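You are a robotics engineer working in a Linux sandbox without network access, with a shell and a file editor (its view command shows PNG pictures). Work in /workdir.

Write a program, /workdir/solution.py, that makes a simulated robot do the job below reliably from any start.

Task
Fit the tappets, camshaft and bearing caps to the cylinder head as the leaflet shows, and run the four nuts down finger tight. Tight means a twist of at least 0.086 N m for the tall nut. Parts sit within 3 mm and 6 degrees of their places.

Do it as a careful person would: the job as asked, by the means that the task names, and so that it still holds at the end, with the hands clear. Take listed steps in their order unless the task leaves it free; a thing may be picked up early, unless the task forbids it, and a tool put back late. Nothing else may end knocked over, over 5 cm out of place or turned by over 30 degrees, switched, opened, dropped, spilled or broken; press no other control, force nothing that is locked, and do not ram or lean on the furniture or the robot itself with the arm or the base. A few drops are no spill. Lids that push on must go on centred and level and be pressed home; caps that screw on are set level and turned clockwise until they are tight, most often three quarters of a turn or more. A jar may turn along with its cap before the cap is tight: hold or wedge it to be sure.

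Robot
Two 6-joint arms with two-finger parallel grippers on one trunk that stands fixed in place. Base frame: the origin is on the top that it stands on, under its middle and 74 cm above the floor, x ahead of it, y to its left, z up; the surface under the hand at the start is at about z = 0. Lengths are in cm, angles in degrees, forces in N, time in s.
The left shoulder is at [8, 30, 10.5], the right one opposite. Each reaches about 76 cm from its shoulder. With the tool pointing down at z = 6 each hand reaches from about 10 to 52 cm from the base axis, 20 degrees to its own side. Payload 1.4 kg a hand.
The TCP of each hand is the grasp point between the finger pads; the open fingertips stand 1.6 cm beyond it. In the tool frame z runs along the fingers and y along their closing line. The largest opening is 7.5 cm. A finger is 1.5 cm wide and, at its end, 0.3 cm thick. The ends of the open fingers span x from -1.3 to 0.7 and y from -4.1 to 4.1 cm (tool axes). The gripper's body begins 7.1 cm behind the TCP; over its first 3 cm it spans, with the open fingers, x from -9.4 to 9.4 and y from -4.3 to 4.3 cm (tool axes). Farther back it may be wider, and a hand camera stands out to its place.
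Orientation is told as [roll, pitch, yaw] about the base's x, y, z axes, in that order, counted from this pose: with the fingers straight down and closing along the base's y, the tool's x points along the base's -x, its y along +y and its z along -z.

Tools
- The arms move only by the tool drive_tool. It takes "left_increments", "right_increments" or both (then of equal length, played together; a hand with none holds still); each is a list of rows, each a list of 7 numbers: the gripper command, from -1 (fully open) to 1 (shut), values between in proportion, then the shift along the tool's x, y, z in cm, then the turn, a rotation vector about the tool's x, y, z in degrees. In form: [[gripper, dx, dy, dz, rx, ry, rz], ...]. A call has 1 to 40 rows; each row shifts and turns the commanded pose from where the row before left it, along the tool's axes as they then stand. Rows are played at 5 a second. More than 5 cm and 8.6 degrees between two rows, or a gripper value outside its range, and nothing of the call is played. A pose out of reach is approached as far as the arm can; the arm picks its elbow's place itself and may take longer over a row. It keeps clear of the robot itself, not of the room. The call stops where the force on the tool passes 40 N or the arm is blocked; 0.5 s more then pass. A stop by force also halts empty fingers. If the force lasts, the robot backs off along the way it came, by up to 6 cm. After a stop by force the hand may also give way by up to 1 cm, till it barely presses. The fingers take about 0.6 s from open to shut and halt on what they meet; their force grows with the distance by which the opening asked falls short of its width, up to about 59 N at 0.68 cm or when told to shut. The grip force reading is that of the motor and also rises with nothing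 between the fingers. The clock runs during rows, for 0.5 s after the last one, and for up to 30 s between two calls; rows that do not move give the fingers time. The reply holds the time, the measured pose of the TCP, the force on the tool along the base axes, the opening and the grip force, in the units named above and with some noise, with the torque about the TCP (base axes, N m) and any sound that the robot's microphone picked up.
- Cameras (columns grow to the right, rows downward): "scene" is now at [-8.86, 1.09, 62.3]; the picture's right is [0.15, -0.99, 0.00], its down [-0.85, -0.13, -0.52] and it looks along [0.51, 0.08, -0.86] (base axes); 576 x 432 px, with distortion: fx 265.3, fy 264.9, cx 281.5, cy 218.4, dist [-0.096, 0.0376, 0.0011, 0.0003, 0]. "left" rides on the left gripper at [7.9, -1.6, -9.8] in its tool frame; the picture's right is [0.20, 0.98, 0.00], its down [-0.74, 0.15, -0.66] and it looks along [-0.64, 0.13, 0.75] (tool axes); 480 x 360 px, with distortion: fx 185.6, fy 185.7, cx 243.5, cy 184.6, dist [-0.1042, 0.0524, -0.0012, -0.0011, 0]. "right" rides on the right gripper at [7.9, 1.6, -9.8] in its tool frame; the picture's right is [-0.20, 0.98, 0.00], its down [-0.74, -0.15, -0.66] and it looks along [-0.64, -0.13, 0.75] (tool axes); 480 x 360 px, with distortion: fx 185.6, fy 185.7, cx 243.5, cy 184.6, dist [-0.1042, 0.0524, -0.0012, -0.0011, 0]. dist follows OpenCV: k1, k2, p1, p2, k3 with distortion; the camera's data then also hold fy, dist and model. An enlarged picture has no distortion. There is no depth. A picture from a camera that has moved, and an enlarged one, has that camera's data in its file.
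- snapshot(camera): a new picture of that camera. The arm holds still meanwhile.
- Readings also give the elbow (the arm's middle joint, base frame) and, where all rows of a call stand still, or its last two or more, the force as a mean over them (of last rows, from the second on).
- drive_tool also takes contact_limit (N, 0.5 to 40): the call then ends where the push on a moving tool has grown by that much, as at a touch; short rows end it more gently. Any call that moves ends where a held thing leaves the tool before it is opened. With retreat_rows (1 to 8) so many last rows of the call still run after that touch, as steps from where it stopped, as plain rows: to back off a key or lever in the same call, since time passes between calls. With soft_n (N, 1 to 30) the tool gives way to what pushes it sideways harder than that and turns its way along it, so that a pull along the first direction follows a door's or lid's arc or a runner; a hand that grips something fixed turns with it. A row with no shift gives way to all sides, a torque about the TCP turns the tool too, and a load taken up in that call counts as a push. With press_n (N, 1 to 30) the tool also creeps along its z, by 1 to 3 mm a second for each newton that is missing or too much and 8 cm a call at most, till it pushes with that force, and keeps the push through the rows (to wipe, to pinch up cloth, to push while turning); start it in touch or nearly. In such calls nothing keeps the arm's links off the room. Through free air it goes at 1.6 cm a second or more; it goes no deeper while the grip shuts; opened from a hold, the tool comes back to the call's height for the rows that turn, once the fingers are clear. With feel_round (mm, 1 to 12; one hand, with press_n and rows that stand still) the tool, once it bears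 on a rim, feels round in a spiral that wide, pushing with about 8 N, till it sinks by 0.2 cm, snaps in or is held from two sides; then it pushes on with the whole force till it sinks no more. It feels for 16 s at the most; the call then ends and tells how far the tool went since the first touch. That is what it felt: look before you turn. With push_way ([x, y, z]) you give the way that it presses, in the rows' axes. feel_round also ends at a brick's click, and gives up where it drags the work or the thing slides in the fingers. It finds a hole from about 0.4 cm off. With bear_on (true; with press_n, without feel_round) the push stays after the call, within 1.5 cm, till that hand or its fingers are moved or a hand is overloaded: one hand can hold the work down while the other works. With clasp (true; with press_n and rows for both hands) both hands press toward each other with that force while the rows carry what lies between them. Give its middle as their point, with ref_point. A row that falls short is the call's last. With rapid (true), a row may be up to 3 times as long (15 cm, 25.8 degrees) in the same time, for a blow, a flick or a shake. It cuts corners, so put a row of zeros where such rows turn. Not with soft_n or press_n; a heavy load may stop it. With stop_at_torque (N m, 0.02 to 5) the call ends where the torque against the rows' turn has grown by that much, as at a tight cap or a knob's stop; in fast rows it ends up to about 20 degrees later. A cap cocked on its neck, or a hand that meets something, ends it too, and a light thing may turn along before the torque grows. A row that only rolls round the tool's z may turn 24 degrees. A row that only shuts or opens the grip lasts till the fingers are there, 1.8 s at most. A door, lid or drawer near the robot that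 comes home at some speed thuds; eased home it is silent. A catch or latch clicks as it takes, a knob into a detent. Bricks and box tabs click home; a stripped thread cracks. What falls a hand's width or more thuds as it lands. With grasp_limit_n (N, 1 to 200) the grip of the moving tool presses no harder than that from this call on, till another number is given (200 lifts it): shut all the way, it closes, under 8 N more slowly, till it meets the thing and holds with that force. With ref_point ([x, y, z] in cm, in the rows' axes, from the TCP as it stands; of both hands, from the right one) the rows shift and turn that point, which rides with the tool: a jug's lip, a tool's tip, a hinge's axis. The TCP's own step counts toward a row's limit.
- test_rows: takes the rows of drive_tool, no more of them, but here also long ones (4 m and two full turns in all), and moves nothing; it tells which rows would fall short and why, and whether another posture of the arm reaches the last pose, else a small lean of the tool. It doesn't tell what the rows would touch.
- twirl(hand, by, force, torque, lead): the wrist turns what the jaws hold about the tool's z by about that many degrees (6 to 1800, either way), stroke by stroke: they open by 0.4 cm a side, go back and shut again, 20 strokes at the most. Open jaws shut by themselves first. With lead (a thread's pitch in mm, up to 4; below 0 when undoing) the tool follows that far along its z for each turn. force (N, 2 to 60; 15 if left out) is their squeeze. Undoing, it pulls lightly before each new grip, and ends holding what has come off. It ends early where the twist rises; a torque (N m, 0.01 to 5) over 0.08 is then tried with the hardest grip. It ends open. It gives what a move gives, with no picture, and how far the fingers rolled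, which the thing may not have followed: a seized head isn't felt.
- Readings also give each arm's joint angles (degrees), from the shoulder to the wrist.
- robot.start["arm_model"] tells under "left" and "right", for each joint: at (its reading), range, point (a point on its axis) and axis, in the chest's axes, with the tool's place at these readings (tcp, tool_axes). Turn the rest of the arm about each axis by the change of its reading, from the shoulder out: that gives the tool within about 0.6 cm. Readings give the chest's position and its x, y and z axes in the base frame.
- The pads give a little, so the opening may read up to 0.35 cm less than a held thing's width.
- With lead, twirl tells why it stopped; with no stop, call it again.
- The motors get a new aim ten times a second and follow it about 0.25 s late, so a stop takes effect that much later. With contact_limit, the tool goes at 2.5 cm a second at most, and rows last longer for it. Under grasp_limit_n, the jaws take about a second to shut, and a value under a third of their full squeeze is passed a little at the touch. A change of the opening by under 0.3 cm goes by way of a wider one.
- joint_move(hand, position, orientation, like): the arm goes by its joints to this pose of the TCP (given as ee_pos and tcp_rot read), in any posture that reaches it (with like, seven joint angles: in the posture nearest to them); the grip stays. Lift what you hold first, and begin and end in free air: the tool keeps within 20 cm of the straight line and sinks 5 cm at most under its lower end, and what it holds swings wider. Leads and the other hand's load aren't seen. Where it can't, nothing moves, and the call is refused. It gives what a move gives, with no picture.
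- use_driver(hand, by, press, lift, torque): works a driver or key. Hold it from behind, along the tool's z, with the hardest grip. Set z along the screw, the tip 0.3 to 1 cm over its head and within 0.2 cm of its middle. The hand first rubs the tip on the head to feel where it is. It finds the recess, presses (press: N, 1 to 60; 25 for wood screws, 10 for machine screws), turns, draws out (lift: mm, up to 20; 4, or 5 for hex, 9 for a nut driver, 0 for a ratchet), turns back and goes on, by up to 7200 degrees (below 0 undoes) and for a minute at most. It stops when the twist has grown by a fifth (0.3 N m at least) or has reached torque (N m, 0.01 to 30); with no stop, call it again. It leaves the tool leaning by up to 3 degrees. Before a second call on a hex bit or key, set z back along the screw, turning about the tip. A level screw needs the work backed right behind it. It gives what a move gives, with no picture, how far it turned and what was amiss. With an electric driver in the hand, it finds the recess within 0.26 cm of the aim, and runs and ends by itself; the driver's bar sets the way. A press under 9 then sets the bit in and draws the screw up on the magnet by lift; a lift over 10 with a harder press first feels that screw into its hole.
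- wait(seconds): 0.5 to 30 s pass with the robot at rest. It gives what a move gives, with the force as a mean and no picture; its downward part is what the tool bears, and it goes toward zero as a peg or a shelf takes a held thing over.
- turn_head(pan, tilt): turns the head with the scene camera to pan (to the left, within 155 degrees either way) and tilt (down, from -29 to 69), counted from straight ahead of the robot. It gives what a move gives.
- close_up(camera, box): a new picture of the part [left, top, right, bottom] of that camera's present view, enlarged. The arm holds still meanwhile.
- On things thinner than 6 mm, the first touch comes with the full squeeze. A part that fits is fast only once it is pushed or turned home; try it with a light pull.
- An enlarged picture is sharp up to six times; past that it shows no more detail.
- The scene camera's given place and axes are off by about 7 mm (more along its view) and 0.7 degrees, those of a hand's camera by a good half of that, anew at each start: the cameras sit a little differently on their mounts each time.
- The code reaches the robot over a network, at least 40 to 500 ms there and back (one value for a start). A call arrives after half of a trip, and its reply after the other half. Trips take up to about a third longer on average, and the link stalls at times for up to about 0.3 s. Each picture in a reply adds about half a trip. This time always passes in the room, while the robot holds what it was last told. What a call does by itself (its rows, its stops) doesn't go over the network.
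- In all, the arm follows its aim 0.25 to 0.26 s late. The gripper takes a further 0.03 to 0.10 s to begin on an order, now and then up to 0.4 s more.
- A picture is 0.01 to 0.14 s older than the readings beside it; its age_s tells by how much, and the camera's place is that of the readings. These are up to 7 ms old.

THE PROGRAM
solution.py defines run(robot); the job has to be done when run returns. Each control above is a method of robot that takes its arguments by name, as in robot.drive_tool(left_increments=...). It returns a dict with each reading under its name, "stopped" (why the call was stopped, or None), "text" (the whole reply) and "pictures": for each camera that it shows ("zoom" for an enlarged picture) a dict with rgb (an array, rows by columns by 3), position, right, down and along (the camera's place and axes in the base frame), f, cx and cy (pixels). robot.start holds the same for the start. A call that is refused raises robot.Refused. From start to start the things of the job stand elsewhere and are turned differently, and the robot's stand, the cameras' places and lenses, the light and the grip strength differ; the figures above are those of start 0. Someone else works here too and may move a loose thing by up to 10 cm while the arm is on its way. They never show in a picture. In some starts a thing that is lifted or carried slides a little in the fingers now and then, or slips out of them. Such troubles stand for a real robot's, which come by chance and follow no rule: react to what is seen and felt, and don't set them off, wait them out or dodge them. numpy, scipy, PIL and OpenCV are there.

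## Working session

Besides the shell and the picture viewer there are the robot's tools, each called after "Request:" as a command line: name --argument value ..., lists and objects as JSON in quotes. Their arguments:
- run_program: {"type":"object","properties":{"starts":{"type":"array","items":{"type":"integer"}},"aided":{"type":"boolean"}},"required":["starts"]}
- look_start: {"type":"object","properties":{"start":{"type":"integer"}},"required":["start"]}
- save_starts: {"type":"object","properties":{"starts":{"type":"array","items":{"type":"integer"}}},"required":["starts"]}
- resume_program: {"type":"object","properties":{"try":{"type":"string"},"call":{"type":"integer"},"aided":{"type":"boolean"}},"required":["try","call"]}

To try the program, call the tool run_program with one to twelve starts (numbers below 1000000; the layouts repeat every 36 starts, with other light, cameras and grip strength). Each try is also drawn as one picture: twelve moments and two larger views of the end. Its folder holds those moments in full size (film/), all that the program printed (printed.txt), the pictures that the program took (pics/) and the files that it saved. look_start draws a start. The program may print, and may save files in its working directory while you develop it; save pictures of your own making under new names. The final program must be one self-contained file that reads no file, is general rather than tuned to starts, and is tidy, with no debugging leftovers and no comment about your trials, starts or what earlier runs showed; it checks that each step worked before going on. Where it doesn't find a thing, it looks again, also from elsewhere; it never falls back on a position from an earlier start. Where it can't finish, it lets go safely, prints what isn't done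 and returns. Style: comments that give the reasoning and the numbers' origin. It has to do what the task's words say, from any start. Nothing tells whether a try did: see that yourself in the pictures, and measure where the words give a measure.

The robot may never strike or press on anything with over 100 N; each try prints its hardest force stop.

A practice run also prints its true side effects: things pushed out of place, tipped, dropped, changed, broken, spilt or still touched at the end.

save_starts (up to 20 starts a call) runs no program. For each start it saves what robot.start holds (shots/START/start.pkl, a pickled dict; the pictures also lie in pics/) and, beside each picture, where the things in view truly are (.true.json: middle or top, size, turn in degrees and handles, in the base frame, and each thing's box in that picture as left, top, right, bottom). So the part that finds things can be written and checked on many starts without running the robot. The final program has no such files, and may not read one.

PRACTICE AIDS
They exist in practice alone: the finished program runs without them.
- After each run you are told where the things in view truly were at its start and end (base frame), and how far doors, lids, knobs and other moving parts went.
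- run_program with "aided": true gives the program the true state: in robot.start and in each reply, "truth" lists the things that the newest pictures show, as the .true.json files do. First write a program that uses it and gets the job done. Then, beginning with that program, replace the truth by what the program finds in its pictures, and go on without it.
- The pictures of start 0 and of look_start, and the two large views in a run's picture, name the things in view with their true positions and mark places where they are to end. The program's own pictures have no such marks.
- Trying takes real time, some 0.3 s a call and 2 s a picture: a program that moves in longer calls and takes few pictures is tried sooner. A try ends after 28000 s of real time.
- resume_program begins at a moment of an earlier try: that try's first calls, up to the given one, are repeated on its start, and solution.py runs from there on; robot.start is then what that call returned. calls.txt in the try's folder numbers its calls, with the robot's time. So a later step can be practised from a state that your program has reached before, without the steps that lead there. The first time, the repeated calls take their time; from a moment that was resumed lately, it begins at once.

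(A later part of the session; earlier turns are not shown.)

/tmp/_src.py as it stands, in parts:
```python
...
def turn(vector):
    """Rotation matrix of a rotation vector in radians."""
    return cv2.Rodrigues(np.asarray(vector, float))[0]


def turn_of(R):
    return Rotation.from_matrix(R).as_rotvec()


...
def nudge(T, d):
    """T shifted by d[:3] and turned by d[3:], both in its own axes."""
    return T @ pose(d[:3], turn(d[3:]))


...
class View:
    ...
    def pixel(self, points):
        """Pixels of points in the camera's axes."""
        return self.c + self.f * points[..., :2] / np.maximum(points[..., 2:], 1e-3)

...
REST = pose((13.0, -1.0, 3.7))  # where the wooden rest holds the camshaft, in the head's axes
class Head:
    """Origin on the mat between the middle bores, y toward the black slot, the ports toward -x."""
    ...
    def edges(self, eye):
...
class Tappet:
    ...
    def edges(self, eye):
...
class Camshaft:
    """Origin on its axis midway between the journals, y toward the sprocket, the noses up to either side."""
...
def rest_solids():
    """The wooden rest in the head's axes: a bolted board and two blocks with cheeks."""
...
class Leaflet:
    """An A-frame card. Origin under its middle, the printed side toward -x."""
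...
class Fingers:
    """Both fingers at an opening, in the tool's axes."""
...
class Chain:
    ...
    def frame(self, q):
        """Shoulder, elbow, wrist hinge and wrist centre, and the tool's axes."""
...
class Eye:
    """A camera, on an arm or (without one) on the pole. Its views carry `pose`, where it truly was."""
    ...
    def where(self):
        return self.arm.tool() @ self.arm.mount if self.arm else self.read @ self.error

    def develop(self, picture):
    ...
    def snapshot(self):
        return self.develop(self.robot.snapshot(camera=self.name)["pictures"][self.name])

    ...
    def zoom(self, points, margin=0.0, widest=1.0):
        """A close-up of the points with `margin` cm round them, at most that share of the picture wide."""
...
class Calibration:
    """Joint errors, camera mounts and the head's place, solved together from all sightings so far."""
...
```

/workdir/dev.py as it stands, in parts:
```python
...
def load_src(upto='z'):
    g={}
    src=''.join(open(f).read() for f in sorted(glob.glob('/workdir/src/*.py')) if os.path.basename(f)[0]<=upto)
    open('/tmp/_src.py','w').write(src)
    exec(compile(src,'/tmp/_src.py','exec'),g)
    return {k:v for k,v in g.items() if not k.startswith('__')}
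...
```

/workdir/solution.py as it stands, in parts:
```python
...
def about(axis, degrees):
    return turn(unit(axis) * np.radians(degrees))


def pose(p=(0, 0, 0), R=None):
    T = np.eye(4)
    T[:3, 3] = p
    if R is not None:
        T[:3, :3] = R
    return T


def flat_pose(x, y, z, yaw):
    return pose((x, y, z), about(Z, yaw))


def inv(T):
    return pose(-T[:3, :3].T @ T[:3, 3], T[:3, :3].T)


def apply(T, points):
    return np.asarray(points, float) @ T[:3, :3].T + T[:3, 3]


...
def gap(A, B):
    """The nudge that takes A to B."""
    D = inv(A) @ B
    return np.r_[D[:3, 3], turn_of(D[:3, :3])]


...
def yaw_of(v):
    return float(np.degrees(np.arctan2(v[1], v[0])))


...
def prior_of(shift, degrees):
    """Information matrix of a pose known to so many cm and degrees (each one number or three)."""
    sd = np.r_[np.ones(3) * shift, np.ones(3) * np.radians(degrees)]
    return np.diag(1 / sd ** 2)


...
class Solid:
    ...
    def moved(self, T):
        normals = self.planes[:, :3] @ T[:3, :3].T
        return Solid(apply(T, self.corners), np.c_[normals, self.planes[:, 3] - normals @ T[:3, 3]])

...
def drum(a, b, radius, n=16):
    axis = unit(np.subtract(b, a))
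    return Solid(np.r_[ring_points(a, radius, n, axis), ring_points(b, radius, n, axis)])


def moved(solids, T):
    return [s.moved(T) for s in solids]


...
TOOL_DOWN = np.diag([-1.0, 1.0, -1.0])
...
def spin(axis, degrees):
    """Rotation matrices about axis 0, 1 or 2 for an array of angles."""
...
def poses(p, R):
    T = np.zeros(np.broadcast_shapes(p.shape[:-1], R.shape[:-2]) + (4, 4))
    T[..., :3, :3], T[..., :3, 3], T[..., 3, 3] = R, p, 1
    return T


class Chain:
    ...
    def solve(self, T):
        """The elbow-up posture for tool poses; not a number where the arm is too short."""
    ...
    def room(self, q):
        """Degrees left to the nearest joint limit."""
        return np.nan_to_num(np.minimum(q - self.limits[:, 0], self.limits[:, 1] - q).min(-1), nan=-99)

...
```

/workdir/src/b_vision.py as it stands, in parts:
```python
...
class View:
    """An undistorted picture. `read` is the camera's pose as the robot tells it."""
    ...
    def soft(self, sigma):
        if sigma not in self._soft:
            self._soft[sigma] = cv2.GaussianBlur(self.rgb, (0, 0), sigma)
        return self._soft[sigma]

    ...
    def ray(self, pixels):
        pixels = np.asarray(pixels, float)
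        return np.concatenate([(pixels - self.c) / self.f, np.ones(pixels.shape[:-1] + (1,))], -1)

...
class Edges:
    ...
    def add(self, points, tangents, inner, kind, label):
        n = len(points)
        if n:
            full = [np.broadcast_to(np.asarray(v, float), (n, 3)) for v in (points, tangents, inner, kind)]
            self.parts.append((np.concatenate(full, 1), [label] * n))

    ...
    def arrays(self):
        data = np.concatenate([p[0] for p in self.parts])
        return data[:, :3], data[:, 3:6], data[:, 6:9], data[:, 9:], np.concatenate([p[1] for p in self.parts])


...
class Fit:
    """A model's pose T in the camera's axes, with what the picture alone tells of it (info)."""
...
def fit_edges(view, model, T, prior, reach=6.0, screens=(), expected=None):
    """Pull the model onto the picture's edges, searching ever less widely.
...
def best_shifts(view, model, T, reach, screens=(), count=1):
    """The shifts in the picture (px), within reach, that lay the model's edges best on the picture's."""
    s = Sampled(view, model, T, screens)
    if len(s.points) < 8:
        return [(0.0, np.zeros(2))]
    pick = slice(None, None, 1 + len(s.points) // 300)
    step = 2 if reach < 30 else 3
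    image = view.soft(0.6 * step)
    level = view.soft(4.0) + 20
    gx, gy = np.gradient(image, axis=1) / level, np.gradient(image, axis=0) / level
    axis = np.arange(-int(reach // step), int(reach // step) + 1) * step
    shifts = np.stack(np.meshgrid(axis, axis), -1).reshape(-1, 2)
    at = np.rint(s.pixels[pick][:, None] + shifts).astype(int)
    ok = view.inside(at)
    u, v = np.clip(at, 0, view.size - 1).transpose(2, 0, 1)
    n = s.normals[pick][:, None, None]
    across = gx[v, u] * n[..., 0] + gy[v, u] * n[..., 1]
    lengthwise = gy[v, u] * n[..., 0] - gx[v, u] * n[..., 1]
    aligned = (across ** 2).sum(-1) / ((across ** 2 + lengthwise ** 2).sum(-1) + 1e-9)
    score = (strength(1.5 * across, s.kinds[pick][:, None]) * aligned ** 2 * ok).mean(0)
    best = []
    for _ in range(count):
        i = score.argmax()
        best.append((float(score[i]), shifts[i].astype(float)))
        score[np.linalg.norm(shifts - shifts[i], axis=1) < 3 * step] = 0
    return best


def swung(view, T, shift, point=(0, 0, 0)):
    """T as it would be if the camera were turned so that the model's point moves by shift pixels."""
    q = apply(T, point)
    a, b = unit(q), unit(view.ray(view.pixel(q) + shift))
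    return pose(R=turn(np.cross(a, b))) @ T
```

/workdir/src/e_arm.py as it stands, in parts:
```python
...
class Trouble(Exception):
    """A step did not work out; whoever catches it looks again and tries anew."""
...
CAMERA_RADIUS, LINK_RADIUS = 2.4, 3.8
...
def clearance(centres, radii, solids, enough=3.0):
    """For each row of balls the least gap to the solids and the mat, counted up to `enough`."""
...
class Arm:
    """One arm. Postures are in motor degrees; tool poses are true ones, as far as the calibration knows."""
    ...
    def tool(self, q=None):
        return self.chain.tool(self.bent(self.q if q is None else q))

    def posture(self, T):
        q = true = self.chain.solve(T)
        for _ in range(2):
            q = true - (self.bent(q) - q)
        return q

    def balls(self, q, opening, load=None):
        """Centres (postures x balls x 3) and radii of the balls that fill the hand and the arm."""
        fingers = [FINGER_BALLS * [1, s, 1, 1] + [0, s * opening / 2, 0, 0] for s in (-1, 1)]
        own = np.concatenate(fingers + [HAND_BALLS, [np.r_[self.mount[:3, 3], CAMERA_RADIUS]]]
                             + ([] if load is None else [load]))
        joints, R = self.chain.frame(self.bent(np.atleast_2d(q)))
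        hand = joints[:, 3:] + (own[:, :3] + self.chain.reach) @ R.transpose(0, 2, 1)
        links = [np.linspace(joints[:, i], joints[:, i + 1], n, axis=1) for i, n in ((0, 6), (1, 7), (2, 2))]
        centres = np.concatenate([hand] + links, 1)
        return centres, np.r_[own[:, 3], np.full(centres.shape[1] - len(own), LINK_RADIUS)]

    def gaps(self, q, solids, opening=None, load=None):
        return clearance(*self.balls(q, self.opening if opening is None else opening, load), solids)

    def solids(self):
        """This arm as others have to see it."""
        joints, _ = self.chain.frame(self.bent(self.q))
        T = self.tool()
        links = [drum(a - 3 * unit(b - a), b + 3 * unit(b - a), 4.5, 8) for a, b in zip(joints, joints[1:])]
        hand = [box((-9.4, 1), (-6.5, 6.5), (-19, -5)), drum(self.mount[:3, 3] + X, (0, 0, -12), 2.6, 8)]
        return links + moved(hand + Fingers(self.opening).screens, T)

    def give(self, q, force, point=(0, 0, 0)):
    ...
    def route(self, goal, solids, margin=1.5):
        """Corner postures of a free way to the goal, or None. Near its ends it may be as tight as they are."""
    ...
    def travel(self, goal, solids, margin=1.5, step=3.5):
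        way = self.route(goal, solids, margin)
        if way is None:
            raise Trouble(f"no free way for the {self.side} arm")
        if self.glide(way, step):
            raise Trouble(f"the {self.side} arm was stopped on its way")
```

```bash
cd /workdir && python3 - <<'EOF'
s=open('src/e_arm.py').read()
s=s.replace('''        links = [np.linspace(joints[:, i], joints[:, i + 1], n, axis=1) for i, n in ((0, 6), (1, 7), (2, 2))]
        centres = np.concatenate([hand] + links, 1)
        return centres, np.r_[own[:, 3], np.full(centres.shape[1] - len(own), LINK_RADIUS)]

    def gaps(self, q, solids, opening=None, load=None):
        return clearance(*self.balls(q, self.opening if opening is None else opening, load), solids)
''','''        links = [np.linspace(joints[:, i], joints[:, i + 1], n, axis=1) for i, n in ((0, 6), (1, 7), (2, 2))]
        return hand, own[:, 3], np.concatenate(links, 1)

    def gaps(self, q, solids, opening=None, load=None):
        """For each posture the least gap to the solids and the mat, and from the hand to its own arm."""
        hand, radii, links = self.balls(q, self.opening if opening is None else opening, load)
        own = [self.chain.base + z * Z for z in (2, 6, 10)]
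        own = np.concatenate([np.broadcast_to(own, (len(links), 3, 3)), links[:, :5]], 1)
        apart = np.linalg.norm(hand[:, ::2, None] - own[:, None], axis=-1).min(-1) - radii[::2]
        return np.minimum.reduce([clearance(hand, radii, solids), clearance(links[:, 2:], LINK_RADIUS, solids),
                                  apart.min(-1) - LINK_RADIUS - 2.5])
''')
s=s.replace('''"""Centres (postures x balls x 3) and radii of the balls that fill the hand and the arm."""''','''"""Centres (postures x balls x 3) and radii of the balls that fill the hand, and centres along the arm."""''')
s=s.replace('''        return links + moved(hand + Fingers(self.opening).screens, T)
''','''        foot = drum(self.chain.base, self.chain.base + 13 * Z, 5.5, 8)
        return [foot] + links + moved(hand + Fingers(self.opening).screens, T)
''')
open('src/e_arm.py','w').write(s)
s=open('src/b_vision.py').read()
s+='''

def search(view, model, guesses, prior, reach, screens=(), tries=4, point=(0, 0, 0)):
    """The best fit from any of the guessed poses (camera's axes), each moved by up to `reach` cm."""
    starts = []
    for T in guesses:
        pixels = reach * view.f / np.linalg.norm(apply(T, point))
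        for score, shift in best_shifts(view, model, T, pixels, screens, 2):
            starts.append((score, swung(view, T, shift, point), T))
    starts.sort(key=lambda start: -start[0])
    fits = [fit_edges(view, model, T, prior, 8.0, screens, guess) for _, T, guess in starts[:tries]]
    return max(fits, key=lambda fit: fit.score * fit.count / (fit.count + 10))
'''
s=s.replace('''    step = 2 if reach < 30 else 3
''','''    step = 2 if reach < 30 else 3 if reach < 70 else int(reach / 20)
''')
open('src/b_vision.py','w').write(s)
EOF
cat > src/g_cell.py <<'EOF'


# ---------------------------------------------------------------- the work cell: what stands where

SIDES = {"left": 1, "right": -1}
POLE = [drum((0, 0, 0), (0, 0, 6), 5.5, 8), drum((0, 0, 0), (-14, 0, 62), 3.0, 8)]


def on_plane(view, pixels, z):
    """Where the rays through the pixels meet the level z, and which of them go down at all."""
    rays = view.ray(pixels) @ view.pose[:3, :3].T
    down = rays[..., 2] < -0.05
    return view.pose[:3, 3] + rays * ((z - view.pose[2, 3]) / np.minimum(rays[..., 2], -0.05))[..., None], down


def grid_of(view):
    return np.stack(np.meshgrid(np.arange(view.size[0]), np.arange(view.size[1])), -1)


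def head_in(view, model):
    """The head in a view from the pole, found by its red plate."""
    r, g, b = np.log(view.soft(0.6) + 12).transpose(2, 0, 1)
    points, down = on_plane(view, grid_of(view), 0.6)
    points = points[down & (r - g > 0.4) & (g - b < 0.3) & (np.linalg.norm(points, axis=-1) < 70)][:, :2]
    cells = np.zeros((141, 141), np.uint8)
    at = np.rint(points + 70).astype(int)
    cells[at[:, 0], at[:, 1]] = 1
    labels = cv2.connectedComponents(cv2.dilate(cells, np.ones((7, 7))))[1][at[:, 0], at[:, 1]]
    guesses = []
    for label in np.argsort(-np.bincount(labels, minlength=1))[:3]:
        if (labels == label).sum() > 20:
            middle, (a, b), angle = cv2.minAreaRect(points[labels == label].astype(np.float32))
            for yaw in angle + (90 if a > b else 0) + np.array([0, 180]):
                guesses += [inv(view.pose) @ flat_pose(*middle, 0, yaw + d) @ pose((0, -1.25, 0)) for d in (-5, 0, 5)]
    if not guesses:
        return Fit(np.eye(4))
    return search(view, model, guesses, prior_of((3, 3, 1), (1, 1, 6)), 4.0, tries=6)


def levelled(T):
    """The nearest pose that stands upright on the mat."""
    return flat_pose(T[0, 3], T[1, 3], 0, yaw_of(T[:3, 0]))


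def tool_poses(arm, points, lean, side, roll):
    """Tool poses at the points: the tip leans outward and sideways, and the tool is rolled about itself."""
    bearing = np.degrees(np.arctan2(*(points - arm.chain.base)[:, 1::-1].T))
    return poses(points, spin(2, bearing) @ spin(1, -lean) @ TOOL_DOWN @ spin(0, side) @ spin(2, roll))


class Cell:
    """The robot and everything it knows of the table."""

    def __init__(self, robot):
        self.robot = robot
        self.arms = {side: Arm(robot, side) for side in SIDES}
        self.eyes = {side: Eye(robot, side, arm) for side, arm in self.arms.items()}
        self.eyes["scene"] = Eye(robot, "scene")
        self.head_model, self.leaflet_model = Head(), Leaflet()
        self.calibration = self.leaflet = None
        self.parts = []
        self.rng = np.random.default_rng(1)

    @property
    def head(self):
        return self.calibration.head

    def fixtures(self):
        solids = list(POLE)
        if self.calibration:
            solids += moved(self.head_model.bulk + rest_solids(), self.head)
        if self.leaflet is not None:
            solids += moved(self.leaflet_model.solids, self.leaflet)
        return solids

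    def other(self, arm):
        return next(other for other in self.arms.values() if other is not arm)

    def obstacles(self, arm, but=None):
        loose = [s for part in self.parts if part is not but and part.pose is not None
                 for s in moved(part.model.solids, part.pose)]
        return self.fixtures() + loose + self.other(arm).solids()

    def park(self, arm, bearing=20.0):
        """Fold the arm up over its own corner, turned outward by the bearing."""
        goal = np.array([SIDES[arm.side] * bearing, -25, 115, 65, 90, 0])
        if np.abs(arm.q - goal).max() > 3:
            arm.travel(goal, self.obstacles(arm), 2.5)

    def aim_scene(self, pan, tilt=60.0):
        self.robot.turn_head(pan=float(pan), tilt=float(tilt))
        return self.eyes["scene"].snapshot()

    def find_head(self):
        eye = self.eyes["scene"]
        for pan in (0, 30, -30, 60, -60):
            view = self.aim_scene(pan)
            fit = head_in(view, self.head_model)
            if fit.score < 0.4:
                continue
            rough = view.pose @ fit.T
            view = eye.zoom(apply(rough, self.head_model.bulk[-7].corners), 5.0)
            guesses = [inv(view.pose) @ rough @ T for T in (np.eye(4), flat_pose(0, 2.5, 0, 180))]
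            fit = search(view, self.head_model, guesses, prior_of(2, 2), 2.0)
            if fit.score > 0.5:
                self.calibration = Calibration(self.eyes, levelled(view.pose @ fit.T))
                self.calibration.add(view, fit)
                self.calibration.solve()
                return
        raise Trouble("the cylinder head is not to be seen")

    def sight_fingers(self, arm):
        """Pin the hand camera's place against the open fingers."""
        model = Fingers(arm.opening)
        tips = [(x, s * model.half, z) for s in (-1, 1) for x, z in ((0.6, 1.5), (-2.7, -1), (0.6, -4))]
        view = self.eyes[arm.side].zoom(apply(arm.tool(), tips), 1.5)
        T = inv(arm.mount)
        reach = 1.2 * view.f / np.linalg.norm(T[:3, 3])
        starts = [swung(view, T, shift) for _, shift in best_shifts(view, model, T, reach, count=2)]
        fit = max((fit_edges(view, model, start, prior_of(0.4, 0.4), 12, (), T) for start in starts + [T]),
                  key=lambda fit: fit.score)
        if fit.score > 0.6:
            self.calibration.add(view, fit, of_head=False)
        return fit

    def screens(self, view, but=None):
        """What may hide things from a view, in its camera's axes."""
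        solids = [s for part in self.parts if part is not but and part.pose is not None
                  for s in moved(part.model.solids, part.pose)]
        return moved(solids, inv(view.pose)) + view.fingers

    def sight_head(self, arm, unsure=False):
        """Fit the head in a hand's camera, note the sighting, and give the head's pose as this arm has it."""
        view = self.eyes[arm.side].zoom(apply(self.head, self.head_model.edges(10 * Z).arrays()[0]), 1.0, 0.7 if unsure else 0.5)
        T, screens = inv(view.pose) @ self.head, self.screens(view)
        middle = apply(inv(T), view.ray(view.size / 2) * np.linalg.norm(apply(T, 7 * Z)) * 0.9)
        if unsure:  # the roll joint has the largest error
            guesses = [inv(arm.mount) @ pose(R=about(Z, roll)) @ arm.mount @ T for roll in (0, -3, 3, -6, 6)]
            fit = search(view, self.head_model, guesses, prior_of(2, 4), 4.0, screens, point=middle)
        else:
            fit = search(view, self.head_model, [T], prior_of(0.7, 1.5), 1.2, screens, 2, middle)
        if fit.score < 0.5 or fit.count < 120:
            return None
        self.calibration.add(view, fit)
        return view.pose @ fit.T

    def calibrate(self, arm, count=6):
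        """Look at the head from postures that differ as much as they can, at first from well away."""
        self.sight_fingers(arm)
        n, rng, eye = 1500, self.rng, self.eyes[arm.side]
        points = apply(self.head, rng.uniform((-18, -22, 4), (8, 22, 22), (n, 3)))
        q = arm.posture(tool_poses(arm, points, rng.uniform(-5, 40, n), rng.normal(0, 10, n), rng.uniform(-100, 100, n)))
        q = q[arm.chain.room(q) > 3]
        marks = apply(self.head, [(x, y, 8) for x in (-4, 4) for y in (-11, -6, 0, 6, 13)])
        cameras = arm.tool(q) @ arm.mount
        facing = np.array([np.mean(np.abs(eye.pixels(marks, C)[0] / eye.size - (0.5, 0.35)).max(1) < 0.27) for C in cameras])
        q = q[(facing > 0.55) & (cameras[:, 2, 3] > 17)]
        done = []
        for _ in range(2 * count):
            solids = self.obstacles(arm)
            margin = 2.9 if len(done) < 2 else 2.0
            unlike = np.min([np.linalg.norm((q - p) / [20, 15, 20, 15, 10, 50], axis=1) for p in done], axis=0) \
                if done else arm.tool(q)[:, 2, 3]
            unlike[arm.gaps(q, solids) < margin] = -1
            if len(done) == count or unlike.max() < 0:
                break
            goal, q = q[unlike.argmax()], np.delete(q, unlike.argmax(), 0)
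            if arm.route(goal, solids, margin) is None:
                continue
            arm.travel(goal, solids, margin)
            if self.sight_head(arm, unsure=len(done) < 4) is not None:
                done.append(goal)
                self.calibration.solve()
        if len(done) < 3:
            raise Trouble(f"the {arm.side} camera does not make out the head")
EOF
cat > devrec.py <<'EOF'


# ---- development recorder (not part of the final program)
import pickle as _pickle, time as _time
np.set_printoptions(precision=2,suppress=True,linewidth=200,floatmode='fixed',sign=' ')
class Recorder:
    def __init__(s,robot):
        s._robot=robot; s.start=robot.start; s.Refused=robot.Refused; s.log=[('start',{},robot.start)]; s.truth=robot.start.get('truth'); s.last=robot.start
    def __getattr__(s,name):
        f=getattr(s._robot,name)
        def call(**kw):
            r=f(**kw); s.log.append((name,kw,{k:v for k,v in r.items() if k!='pictures'}))
            if r.get('pictures') and 'truth' in r: s.truth=r['truth']
            if 'time_s' in r: s.last=r
            return r
        return call
    def n(s): return len(s.log)-1
    def extra(s): return [l for l in s.last['text'].split('\n') if not l.startswith(('time_s','left_','right_','chest','head pan')) and 'allow a turn' not in l]
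    def save(s,**more): _pickle.dump(dict(log=s.log,**more),open('log.pkl','wb'))
EOF
cat > e6.py <<'EOF'
def run(robot):
    robot=Recorder(robot); c=Cell(robot)
    try:
        for a in c.arms.values(): c.park(a)
        c.find_head(); print('head',c.head[:3,3],yaw_of(c.head[:3,0]))
        class P: model=Camshaft(); pose=c.head@REST
        c.parts.append(P); c.leaflet=c.head@pose((29,0,0))
        for a in c.arms.values():
            t=_time.time(); c.calibrate(a,22); print(a.side,a.errors,gap(a.told_mount,a.mount),c.head[:3,3],len(c.calibration.sightings[a.side]),_time.time()-t)
            c.sight_fingers(a); c.park(a)
    finally:
        robot.save(s=c.calibration.sightings,x=c.calibration.x,first=c.calibration.first_head)
EOF
cat src/*.py devrec.py e6.py > solution.py
cat > t3.py <<'EOF'
from dev import *
G=load_src('g'); globals().update(G)
m=Head()
for s in range(20):
    st=pickle.load(open(f'shots/{s}/start.pkl','rb')); v=View(st['pictures']['scene']); v.pose=v.read
    t=time.time(); f=head_in(v,m); H=v.pose@f.T
    print(s,round(f.score,2),f.count,H[:3,3],round(yaw_of(H[:3,0]),1),round(time.time()-t,2))
EOF
python3 t3.py
```

```text
0 0.86 710 [30.58  6.12  0.7 ] 0.4 0.44
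1 0.86 709 [31.    0.5  -0.91] 0.2 0.43
2 0.89 711 [30.47 -5.28 -0.18] -0.1 0.39
3 0.85 702 [ 31.26 -13.91   0.11] 0.4 0.42
4 0.88 709 [32.   -4.33  0.35] 0.2 0.39
5 0.44 670 [34.77  7.64  1.26] 89.5 0.5
6 0.44 675 [29.5  13.32  0.31] -11.3 0.52
7 0.86 709 [31.36 -4.85  0.28] -0.0 0.43
8 0.47 672 [29.02 -8.2   1.09] -151.4 0.5
9 0.86 709 [26.44  0.71 -0.06] 0.6 0.41
10 0.87 710 [29.36  4.68 -0.77] 0.4 0.39
11 0.87 709 [26.26 -0.38 -1.04] -0.2 0.41
12 0.9 710 [30.64  5.67 -0.73] 0.2 0.41
13 0.88 710 [30.96  3.63  0.01] -0.4 0.41
14 0.42 668 [ 17.75 -17.53  -1.42] -154.2 0.49
15 0.86 702 [ 29.58 -13.85   1.38] 0.3 0.42
16 0.87 712 [25.    5.84 -0.77] 0.3 0.4
17 0.42 693 [22.25 -9.56  0.5 ] -46.0 0.39
18 0.88 711 [30.41 -4.66  0.6 ] -0.2 0.4
19 0.86 708 [26.04 -4.55  0.91] -0.7 0.42
```

```bash
cd /workdir && python3 - <<'EOF'
s=open('src/g_cell.py').read()
a=s.index('def head_in'); b=s.index('def levelled')
s=s[:a]+'''def head_in(view, model):
    """The head in a view from the pole, found by the two red ends of its plate."""
    r, g, b = np.log(view.soft(0.6) + 12).transpose(2, 0, 1)
    red = cv2.dilate(((r - g > 0.35) & (g - b < 0.3)).astype(np.uint8), np.ones((2, 2)))
    ends = [(x, y, 0.6) for x in np.arange(-5.5, 6) for y in (-14.3, -13.3, 15.9, 16.9)]
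    beside = [(x, y, 0.6) for x in np.arange(-5.5, 6) for y in (-18, -6, 8, 20.5)]
    places = np.array([(x, y, 0) for x in np.arange(5, 55.0) for y in np.arange(-35, 36.0)])
    ranked = []
    for yaw in range(0, 180, 5):
        pixels = view.pixel(apply(inv(view.pose), places[:, None] + np.r_[ends, beside] @ about(Z, yaw).T))
        u, v = np.clip(np.rint(pixels).astype(int), 0, view.size - 1).transpose(2, 0, 1)
        hits = red[v, u].reshape(len(places), 2, -1, 4).mean(2)
        # Each end counts by its root, so that two half hidden ends beat one patch of something red.
        score = np.sqrt(hits[:, 0, :2].mean(1)) + np.sqrt(hits[:, 0, 2:].mean(1)) - 2 * hits[:, 1].mean(1)
        ranked.append((score.max(), yaw, places[score.argmax()]))
    guesses = [inv(view.pose) @ pose(place, about(Z, yaw)) @ T for _, yaw, place in sorted(ranked, key=lambda r: -r[0])[:5]
               for T in (np.eye(4), flat_pose(0, 2.5, 0, 180))]
    return search(view, model, guesses, prior_of((3, 3, 1), (1, 1, 6)), 4.0, tries=6)


'''+s[b:]
s=s.replace("if fit.score < 0.4:\n                continue","if fit.score < 0.55:\n                continue").replace("if fit.score > 0.5:\n                self.calibration = ","if fit.score > 0.6:\n                self.calibration = ").replace("if fit.score < 0.5 or fit.count < 120","if fit.score < 0.6 or fit.count < 120")
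open('src/g_cell.py','w').write(s)
EOF
python3 t3.py; cat src/*.py devrec.py e6.py > solution.py
```

```text
0 0.86 710 [30.58  6.12  0.7 ] 0.4 1.29
1 0.86 709 [30.99  0.5  -0.91] 0.2 1.23
2 0.89 711 [30.47 -5.28 -0.18] -0.1 1.2
3 0.85 702 [ 31.25 -13.91   0.12] 0.4 1.23
4 0.88 709 [32.   -4.33  0.35] 0.2 1.27
5 0.83 709 [30.47 -5.14  0.11] -0.6 1.21
6 0.83 709 [31.33 10.12  0.17] 0.5 1.23
7 0.86 709 [31.36 -4.85  0.28] -0.0 1.24
8 0.87 711 [31.43 -4.78  0.74] -0.2 1.23
9 0.86 709 [26.44  0.71 -0.06] 0.6 1.14
10 0.87 710 [29.36  4.68 -0.77] 0.4 1.24
11 0.87 709 [26.27 -0.37 -1.05] -0.1 1.23
12 0.9 710 [30.64  5.67 -0.73] 0.2 1.27
13 0.88 710 [30.97  3.63  0.  ] -0.4 1.27
14 0.87 680 [ 20.93 -15.68   0.35] -0.7 1.21
15 0.86 702 [ 29.59 -13.86   1.38] 0.3 1.2
16 0.87 712 [25.    5.84 -0.77] 0.2 1.19
17 0.86 646 [ 32.24 -16.86  -1.11] 44.4 1.19
18 0.88 711 [30.41 -4.66  0.6 ] -0.2 1.25
19 0.86 708 [26.04 -4.55  0.91] -0.7 1.41
```

Request:
run_program --starts '[0,2,9,15]'

```text
start 0: the program crashed; ended at 207 s after 99 calls; force stops 0; side effects: none; picture: runs/009_start0/film.png
truly, at the start (base frame, cm): small black tappet middle [30.5, -31.6, 1.3], turned 115.0 degrees; large bright tappet middle [40.4, -19.7, 1.3], turned 8.0 degrees; small black tappet middle [45.5, 30.3, 1.3], turned -165.0 degrees; bearing cap middle [16.4, 13.5, 0.9], turned 9.0 degrees; bearing cap middle [44.7, -34.1, 0.9], turned -100.0 degrees; camshaft middle [44.0, 5.7, 3.7], turned -90.0 degrees; tall nut middle [33.2, 26.0, 0.7], turned 112.0 degrees; tall nut middle [21.5, 31.1, 0.7], turned -91.0 degrees; tall nut middle [37.2, -14.6, 0.7], turned -3.0 degrees; tall nut middle [17.3, -1.7, 0.7], turned 81.0 degrees; leaflet middle [61.8, 1.2, 13.3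], turned -87.0 degrees
truly, at the end (base frame, cm): small black tappet middle [30.5, -31.6, 1.3], turned 115.0 degrees; large bright tappet middle [40.4, -19.7, 1.3], turned 8.0 degrees; large bright tappet middle [22.6, 41.3, 1.3], turned -161.0 degrees; small black tappet middle [45.5, 30.3, 1.3], turned -165.0 degrees; bearing cap middle [16.4, 13.5, 0.9], turned 9.0 degrees; bearing cap middle [44.7, -34.1, 0.9], turned -100.0 degrees; camshaft middle [44.0, 5.7, 3.7], turned -90.0 degrees; tall nut middle [33.2, 26.0, 0.7], turned 112.0 degrees; tall nut middle [21.5, 31.1, 0.7], turned -91.0 degrees; tall nut middle [37.2, -14.6, 0.7], turned -3.0 degrees; tall nut middle [17.3, -1.7, 0.7], turned 81.0 degrees
head [ 30.48   5.38   0.00] 0.3750815189409671
left [ 0.24 -0.61 -0.22  0.45 -0.67 -1.09  0.02  0.03  0.02 -0.03] [ 0.19  0.29 -0.10  0.01  0.01 -0.01] [ 30.85   5.52   0.00] 23 108.73314213752747
right [-0.71 -1.04  0.79  1.10 -1.19  4.62  0.02  0.01  0.03  0.06] [-0.35 -0.29 -0.05  0.00  0.00 -0.00] [ 30.61   5.43   0.00] 23 107.43680500984192
Traceback (most recent call last):
  File "solution.py", line 1284, in run
    robot.save(s=c.calibration.sightings,x=c.calibration.x,first=c.calibration.first_head)
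    ~~~~~~~~~~^^^^^^^^^^^^^^^^^^^^^^^^^^^^^^^^^^^^^^^^^^^^^^^^^^^^^^^^^^^^^^^^^^^^^^^^^^^^
TypeError: Recorder.save() got multiple values for argument 's'

start 2: the program crashed; ended at 176 s after 99 calls; force stops 0; side effects: none; picture: runs/009_start2/film.png
truly, at the start (base frame, cm): small black tappet middle [19.4, -35.9, 1.3], turned 101.0 degrees; large bright tappet middle [26.5, -27.7, 1.3], turned 161.0 degrees; large bright tappet middle [43.5, 20.5, 1.3], turned -96.0 degrees; small black tappet middle [36.5, 16.2, 1.3], turned -36.0 degrees; bearing cap middle [13.4, 16.7, 0.9], turned -114.0 degrees; camshaft middle [44.0, -4.3, 3.7], turned -90.0 degrees; tall nut middle [41.6, 37.1, 0.7], turned 22.0 degrees; tall nut middle [36.1, 29.2, 0.7], turned 174.0 degrees; tall nut middle [23.5, -16.1, 0.7], turned -61.0 degrees; tall nut middle [55.5, -25.9, 0.7], turned -158.0 degrees; leaflet middle [65.4, -0.1, 13.3], turned -86.0 degrees
truly, at the end (base frame, cm): small black tappet middle [19.4, -35.9, 1.3], turned 101.0 degrees; large bright tappet middle [26.5, -27.7, 1.3], turned 161.0 degrees; large bright tappet middle [43.5, 20.5, 1.3], turned -96.0 degrees; small black tappet middle [36.5, 16.2, 1.3], turned -36.0 degrees; bearing cap middle [13.4, 16.7, 0.9], turned -114.0 degrees; bearing cap middle [54.3, -44.3, 0.9], turned 51.0 degrees; camshaft middle [44.0, -4.3, 3.7], turned -90.0 degrees; tall nut middle [41.6, 37.1, 0.7], turned 22.0 degrees; tall nut middle [36.1, 29.2, 0.7], turned 174.0 degrees; tall nut middle [23.5, -16.1, 0.7], turned -61.0 degrees; tall nut middle [55.5, -25.9, 0.7], turned -158.0 degrees
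head [30.13 -4.98  0.00] 0.015970792196064554
left [-0.40 -0.03  1.04  3.00 -2.48  1.58  0.01 -0.01  0.01  0.03] [-0.14 -0.23  0.18  0.00 -0.00 -0.00] [30.09 -4.32  0.00] 23 97.30305194854736
right [ 1.65 -0.08 -0.38 -1.38 -0.52 -1.40  0.01  0.00  0.02  0.00] [-0.26  0.28  0.39 -0.01  0.01  0.00] [31.02 -3.82  0.00] 23 96.34475255012512
Traceback (most recent call last):
  File "solution.py", line 1284, in run
    robot.save(s=c.calibration.sightings,x=c.calibration.x,first=c.calibration.first_head)
    ~~~~~~~~~~^^^^^^^^^^^^^^^^^^^^^^^^^^^^^^^^^^^^^^^^^^^^^^^^^^^^^^^^^^^^^^^^^^^^^^^^^^^^
TypeError: Recorder.save() got multiple values for argument 's'

start 9: the program crashed; ended at 187 s after 101 calls; force stops 0; side effects: none; picture: runs/009_start9/film.png
truly, at the start (base frame, cm): small black tappet middle [31.4, -27.2, 1.3], turned -60.0 degrees; large bright tappet middle [39.0, -25.4, 1.3], turned -49.0 degrees; large bright tappet middle [54.0, 32.7, 1.3], turned -159.0 degrees; small black tappet middle [3.5, 11.1, 1.3], turned 136.0 degrees; bearing cap middle [26.9, 30.8, 0.9], turned -5.0 degrees; bearing cap middle [12.5, -13.0, 0.9], turned 130.0 degrees; camshaft middle [39.0, 0.7, 3.7], turned -90.0 degrees; tall nut middle [14.4, 12.2, 0.7], turned -68.0 degrees; tall nut middle [26.7, 23.0, 0.7], turned -17.0 degrees; tall nut middle [46.3, -18.9, 0.7], turned 148.0 degrees; tall nut middle [21.5, -32.5, 0.7], turned 54.0 degrees; leaflet middle [60.1, -6.7, 13.3], turned -93.0 degrees
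truly, at the end (base frame, cm): small black tappet middle [31.4, -27.2, 1.3], turned -60.0 degrees; large bright tappet middle [39.0, -25.4, 1.3], turned -49.0 degrees; large bright tappet middle [54.0, 32.7, 1.3], turned -159.0 degrees; small black tappet middle [3.5, 11.1, 1.3], turned 136.0 degrees; bearing cap middle [26.9, 30.8, 0.9], turned -5.0 degrees; bearing cap middle [12.5, -13.0, 0.9], turned 130.0 degrees; camshaft middle [39.0, 0.7, 3.7], turned -90.0 degrees; tall nut middle [14.4, 12.2, 0.7], turned -68.0 degrees; tall nut middle [26.7, 23.0, 0.7], turned -17.0 degrees; tall nut middle [46.3, -18.9, 0.7], turned 148.0 degrees; tall nut middle [21.5, -32.5, 0.7], turned 54.0 degrees
head [ 26.61   0.48   0.00] 0.6213996226200387
left [ 0.57 -0.08  0.79  1.49 -2.18  3.61  0.01  0.00  0.02 -0.00] [-0.88 -0.22  0.02 -0.00 -0.00  0.00] [ 25.90   1.20   0.00] 23 105.2317430973053
right [ 0.45  0.54 -0.27  0.67  0.41  2.59 -0.00  0.01  0.03 -0.03] [ 0.37  0.27  0.16  0.00 -0.01  0.00] [ 25.58   0.70   0.00] 23 93.48493099212646
Traceback (most recent call last):
  File "solution.py", line 1284, in run
    robot.save(s=c.calibration.sightings,x=c.calibration.x,first=c.calibration.first_head)
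    ~~~~~~~~~~^^^^^^^^^^^^^^^^^^^^^^^^^^^^^^^^^^^^^^^^^^^^^^^^^^^^^^^^^^^^^^^^^^^^^^^^^^^^
TypeError: Recorder.save() got multiple values for argument 's'

start 15: the program crashed; ended at 219 s after 99 calls; force stops 0; side effects: none; picture: runs/009_start15/film.png
truly, at the start (base frame, cm): small black tappet middle [42.2, -55.4, 1.3], turned -21.0 degrees; large bright tappet middle [55.0, -46.7, 1.3], turned 172.0 degrees; large bright tappet middle [13.0, 13.3, 1.3], turned -154.0 degrees; small black tappet middle [47.9, 23.2, 1.3], turned -141.0 degrees; bearing cap middle [13.4, -4.7, 0.9], turned -57.0 degrees; bearing cap middle [19.3, -14.7, 0.9], turned 18.0 degrees; camshaft middle [44.0, -14.3, 3.7], turned -90.0 degrees; tall nut middle [47.6, 14.4, 0.7], turned 18.0 degrees; tall nut middle [33.2, 18.0, 0.7], turned 29.0 degrees; tall nut middle [50.1, -29.2, 0.7], turned 151.0 degrees; tall nut middle [13.8, -47.4, 0.7], turned 62.0 degrees; leaflet middle [66.0, -15.8, 13.3], turned -93.0 degrees
truly, at the end (base frame, cm): small black tappet middle [42.2, -55.4, 1.3], turned -21.0 degrees; large bright tappet middle [55.0, -46.7, 1.3], turned 172.0 degrees; large bright tappet middle [13.0, 13.3, 1.3], turned -154.0 degrees; small black tappet middle [47.9, 23.2, 1.3], turned -141.0 degrees; bearing cap middle [13.4, -4.7, 0.9], turned -57.0 degrees; bearing cap middle [19.3, -14.7, 0.9], turned 18.0 degrees; camshaft middle [44.0, -14.3, 3.7], turned -90.0 degrees; tall nut middle [47.6, 14.4, 0.7], turned 18.0 degrees; tall nut middle [33.2, 18.0, 0.7], turned 29.0 degrees; tall nut middle [50.1, -29.2, 0.7], turned 151.0 degrees; tall nut middle [13.8, -47.4, 0.7], turned 62.0 degrees
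head [ 30.96 -14.51   0.00] 0.500249759916071
left [ 0.42  0.59  0.86  1.86 -1.99  3.21  0.00 -0.01  0.01  0.00] [-0.23  0.09  0.40 -0.01  0.00  0.01] [ 30.94 -14.03   0.00] 23 109.27346277236938
right [-0.39 -0.61  1.12  3.27  1.57 -0.38  0.02 -0.01  0.03 -0.03] [ 0.18  0.19 -0.35 -0.00 -0.00  0.00] [ 29.65 -15.06   0.00] 23 113.39059543609619
Traceback (most recent call last):
  File "solution.py", line 1284, in run
    robot.save(s=c.calibration.sightings,x=c.calibration.x,first=c.calibration.first_head)
    ~~~~~~~~~~^^^^^^^^^^^^^^^^^^^^^^^^^^^^^^^^^^^^^^^^^^^^^^^^^^^^^^^^^^^^^^^^^^^^^^^^^^^^
TypeError: Recorder.save() got multiple values for argument 's'
```

```bash
cd /workdir && sed -i 's/def save(s,\*\*more): _pickle.dump(dict(log=s.log/def save(self_,**more): _pickle.dump(dict(log=self_.log/' devrec.py && head -12 runs/009_start0/calls.txt | cut -c1-200; ls runs/009_start0/pics | head -12; cat >> dev.py <<'EOF'
def picture(path):
    from PIL import Image
    d=json.load(open(path.replace('.png','.json'))); d['rgb']=np.array(Image.open(path).convert('RGB')); return d
def run_pics(run):
    """[(call number, camera, picture)]"""
    import re
    calls={}
    for l in open(f'{run}/calls.txt'):
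        m=re.match(r'\s*(\d+)',l)
        if m: calls[int(m.group(1))]=l
    out=[]
    for f in sorted(glob.glob(f'{run}/pics/*.png')):
        n=int(os.path.basename(f).split('_')[0]); k=os.path.basename(f)[:-4].split('_')[1]
        if n==0: continue
        if k=='zoom': k=[c for c in ('left','right','scene') if c in calls.get(n,'')][0]
        out.append((n,k,f))
    return out
class FakeRobot:
    def __init__(s,n):
        s.start=pickle.load(open(f'/workdir/shots/{n}/start.pkl','rb'))
EOF
```

```text
1 1.9 s drive_tool
2 4.0 s drive_tool
3 5.4 s turn_head
4 5.8 s snapshot
5 7.5 s close_up
6 8.3 s close_up
7 11.4 s drive_tool
8 11.8 s close_up
9 17.6 s drive_tool
10 18.0 s close_up
11 21.6 s drive_tool
12 21.9 s close_up
000_left.json
000_left.png
000_right.json
000_right.png
000_scene.json
000_scene.png
005_scene.json
005_scene.png
006_zoom.json
006_zoom.png
007_zoom.json
007_zoom.png
```

```bash
cd /workdir && cat > t4.py <<'EOF'
from dev import *
G=load_src('g'); globals().update(G)
out={}
for sn,hy,hx in ((0,5.35,31),(2,-4.65,31),(9,0.35,26),(15,-14.65,31)):
    files=sorted(glob.glob(f'runs/009_start{sn}/pics/*_zoom.png')); R=FakeRobot(sn)
    class Rob:
        start=R.start
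        def close_up(s,camera,box): return {'pictures':{'zoom':picture(s.next)}}
    rob=Rob(); c=Cell(rob)
    c.calibration=Calibration(c.eyes,flat_pose(hx,hy,0,0))
    class P: model=Camshaft(); pose=c.head@REST
    c.parts.append(P)
    files=files[1:]; print(sn,len(files)); half=len(files)//2
    for side,fs in (('left',files[:half]),('right',files[half:])):
        a=c.arms[side]; sc=[]
        for i,f in enumerate(fs):
            rob.next=f; v=c.eyes[side].develop(picture(f))
            if i==0 or i==len(fs)-1:
                fit=c.sight_fingers(a); g=gap(a.told_mount,inv(fit.T)); print(' fingers',round(fit.score,2),fit.count,g[:3],np.degrees(g[3:]))
            else:
                ok=c.sight_head(a,unsure=i<5); c.calibration.solve()
                if ok is None: print('  miss',f)
    out[sn]=(c.calibration.sightings,flat_pose(hx,hy,0,0))
pickle.dump(out,open('/tmp/sight009.pkl','wb'))
EOF
time python3 t4.py
cat > t5.py <<'EOF'
from dev import *
from scipy.optimize import least_squares
G=load_src('g'); globals().update(G)
D=pickle.load(open('/tmp/sight009.pkl','rb'))
def feats(chain,q):
    joints,R=chain.frame(q); hand=joints[...,3,:]+6*R[...,2]; hinge=spin(2,q[...,0])[...,1]
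    axes=np.stack([hinge,hinge,hinge,(R@spin(2,-q[...,5]))[...,0]],-2)
    return (np.cross(hand[...,None,:]-joints,-Z)*axes).sum(-1)
def solve(sn,side,opts,show=False):
    S,H=D[sn]; a=Arm(FakeRobot(sn),side); at,seen,W,oh=(np.array(c) for c in zip(*S[side])); L=feats(a.chain,at)
    names=[('dq',6,3),('mount',3,.4),('mrot',3,.4),('head',2,.1)]+[o for o in [('sag',4,.05),('gain',6,.02),('base',3,.5),('tilt',2,.5),('tool',3,.5),('len',3,.3),('back',6,.5),('sgn',4,0.5),('trot',2,1.)] if o[0] in opts]
    sc=np.concatenate([[s]*n for _,n,s in names]); dirs=np.sign(np.diff(at,axis=0,prepend=at[:1]))
    def un(x):
        v=x*sc; d={}; i=0
        for k,n,_ in names: d[k]=v[i:i+n]; i+=n
        return d
    def res(x,raw=False):
        d=un(x); q=at+d['dq']
        if 'sag' in d: q[:,1:5]+=d['sag']*L
        if 'sgn' in d: q[:,1:5]+=d['sgn']*np.tanh(L/1.0)
        if 'gain' in d: q+=d['gain']*(at-at.mean(0))
        if 'back' in d: q+=d['back']*dirs
        ch=a.chain; keep=(ch.upper,ch.fore,ch.neck)
        if 'len' in d: ch.upper,ch.fore,ch.neck=np.add(keep,d['len'])
        T=ch.tool(q); ch.upper,ch.fore,ch.neck=keep
        if 'tilt' in d: T=pose(ch.base)@pose(R=turn(np.radians(np.r_[d['tilt'],0])))@pose(-ch.base)@T
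        if 'base' in d: T=pose(d['base'])@T
        if 'tool' in d: T=T@pose(d['tool'])
        if 'trot' in d: T=T@pose(R=turn(np.radians(np.r_[d['trot'],0])))
        M=nudge(a.told_mount,np.r_[d['mount'],np.radians(d['mrot'])]); HH=H@pose(np.r_[d['head'],0])
        E=seen@np.where(oh[:,None,None],np.linalg.inv(T@M)@HH,inv(M))
        if raw:
            E=np.linalg.inv(T)@HH@seen@inv(M); return np.c_[E[:,:3,3],np.degrees(turn_of(E[:,:3,:3]))][oh],d
        return np.r_[np.einsum('nij,nj->ni',W,np.c_[E[:,:3,3],turn_of(E[:,:3,:3])]).ravel(),x]
    s=least_squares(res,np.zeros(len(sc)),loss='soft_l1',f_scale=2); r,d=res(s.x,True)
    if show: print(sn,side,{k:np.round(v,3).tolist() for k,v in d.items() if k not in('mount','mrot')})
    return s.cost,r
if __name__=='__main__':
  for opts in ([],['sag'],['sag','gain'],['sag','base','tilt'],['sag','tool'],['sag','len'],['sag','back'],['sag','sgn'],['sag','trot'],['sag','gain','base','tilt','tool','len','back','sgn']):
    R=[solve(sn,side,opts) for sn in D for side in ('left','right')]
    print(opts,np.array([r[0] for r in R]).round(0),np.sqrt((np.concatenate([r[1] for r in R])**2).mean(0)))
EOF
python3 t5.py
```

```text
0 48
 fingers 0.98 85 [ 0.23  0.27 -0.14] [ 0.29  0.18 -0.36]
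 fingers 0.97 84 [ 0.16  0.27 -0.14] [ 0.32  0.44 -0.43]
 fingers 0.98 84 [-0.31 -0.31 -0.03] [-0.03 -0.1  -0.11]
 fingers 0.88 84 [-0.4  -0.34 -0.04] [-0.13  0.25 -0.08]
2 48
 fingers 0.98 83 [-0.13 -0.26  0.12] [ 0.08 -0.01 -0.13]
 fingers 0.97 85 [-0.11 -0.25  0.12] [ 0.13 -0.09 -0.13]
 fingers 0.97 81 [-0.25  0.29  0.36] [-0.27  0.25  0.23]
 fingers 0.98 84 [-0.3   0.27  0.36] [-0.41  0.46  0.2 ]
9 49
 fingers 0.98 81 [-0.93 -0.24  0.03] [-0.21 -0.02  0.2 ]
 fingers 0.99 48 [-0.88 -0.23  0.02] [-0.21 -0.21  0.3 ]
 fingers 0.38 82 [-0.51  0.83  0.03] [ 0.01 -0.05 -0.03]Traceback (most recent call last):
  File "/workdir/t4.py", line 21, in <module>
    ok=c.sight_head(a,unsure=i<5); c.calibration.solve()
  File "/tmp/_src.py", line 1212, in sight_head
    view = self.eyes[arm.side].zoom(apply(self.head, self.head_model.edges(10 * Z).arrays()[0]), 1.0, 0.7 if unsure else 0.5)
  File "/tmp/_src.py", line 1002, in zoom
    raise Trouble(f"the {self.name} camera does not face what it should look at")
Trouble: the right camera does not face what it should look at

real	0m32.508s
user	0m31.177s
sys	0m1.051s
Traceback (most recent call last):
  File "/workdir/t5.py", line 4, in <module>
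    D=pickle.load(open('/tmp/sight009.pkl','rb'))
                  ~~~~^^^^^^^^^^^^^^^^^^^^^^^^^^
FileNotFoundError: [Errno 2] No such file or directory: '/tmp/sight009.pkl'
```

```bash
cd /workdir && sed -i "s/half=len(files)\/\/2/half=25 if sn==9 else 24/" t4.py && time python3 t4.py 2>&1 | tail -12; python3 t5.py
```

```text
 fingers 0.97 81 [-0.25  0.29  0.36] [-0.27  0.25  0.23]
 fingers 0.98 84 [-0.3   0.27  0.36] [-0.41  0.46  0.2 ]
9 49
 fingers 0.98 81 [-0.93 -0.24  0.03] [-0.21 -0.02  0.2 ]
 fingers 0.98 84 [-0.89 -0.26  0.01] [-0.31 -0.18  0.27]
 fingers 0.96 83 [0.31 0.27 0.09] [-0.03 -0.18  0.05]
 fingers 0.96 85 [0.35 0.28 0.1 ] [ 0.02 -0.35  0.08]
15 48
 fingers 0.97 81 [-0.16  0.12  0.34] [-0.39  0.04  0.35]
 fingers 0.97 84 [-0.2   0.09  0.35] [-0.5   0.19  0.34]
 fingers 0.98 87 [ 0.14  0.16 -0.42] [-0.18 -0.05  0.02]
 fingers 0.97 85 [ 0.15  0.15 -0.42] [-0.21 -0.1   0.03]
[] [ 81.  85. 114.  87. 116.  72. 108.  87.] [0.1  0.1  0.11 0.25 0.25 0.19]
['sag'] [ 67.  66. 112.  77. 112.  65. 108.  77.] [0.09 0.1  0.1  0.22 0.23 0.18]
['sag', 'gain'] [ 63.  61. 102.  68. 110.  63.  96.  71.] [0.09 0.1  0.1  0.23 0.23 0.17]
['sag', 'base', 'tilt'] [37. 31. 46. 49. 37. 22. 45. 37.] [0.06 0.05 0.05 0.15 0.16 0.14]
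['sag', 'tool'] [ 62.  65.  98.  74. 111.  64.  97.  72.] [0.09 0.1  0.1  0.22 0.23 0.17]
['sag', 'len'] [ 65.  65. 105.  73. 109.  65. 105.  75.] [0.09 0.1  0.1  0.22 0.23 0.18]
['sag', 'back'] [ 60.  57. 100.  59. 100.  59.  92.  71.] [0.08 0.09 0.1  0.21 0.22 0.15]
['sag', 'sgn'] [ 65.  66. 112.  74. 112.  64. 108.  75.] [0.09 0.1  0.1  0.21 0.23 0.18]
['sag', 'trot'] [ 66.  66. 111.  76. 111.  64. 108.  76.] [0.09 0.1  0.1  0.22 0.23 0.18]
['sag', 'gain', 'base', 'tilt', 'tool', 'len', 'back', 'sgn'] [18. 18. 21. 29. 19. 10. 22. 24.] [0.03 0.03 0.04 0.1  0.14 0.07]
real	0m51.942s
user	0m50.360s
sys	0m1.285s
```

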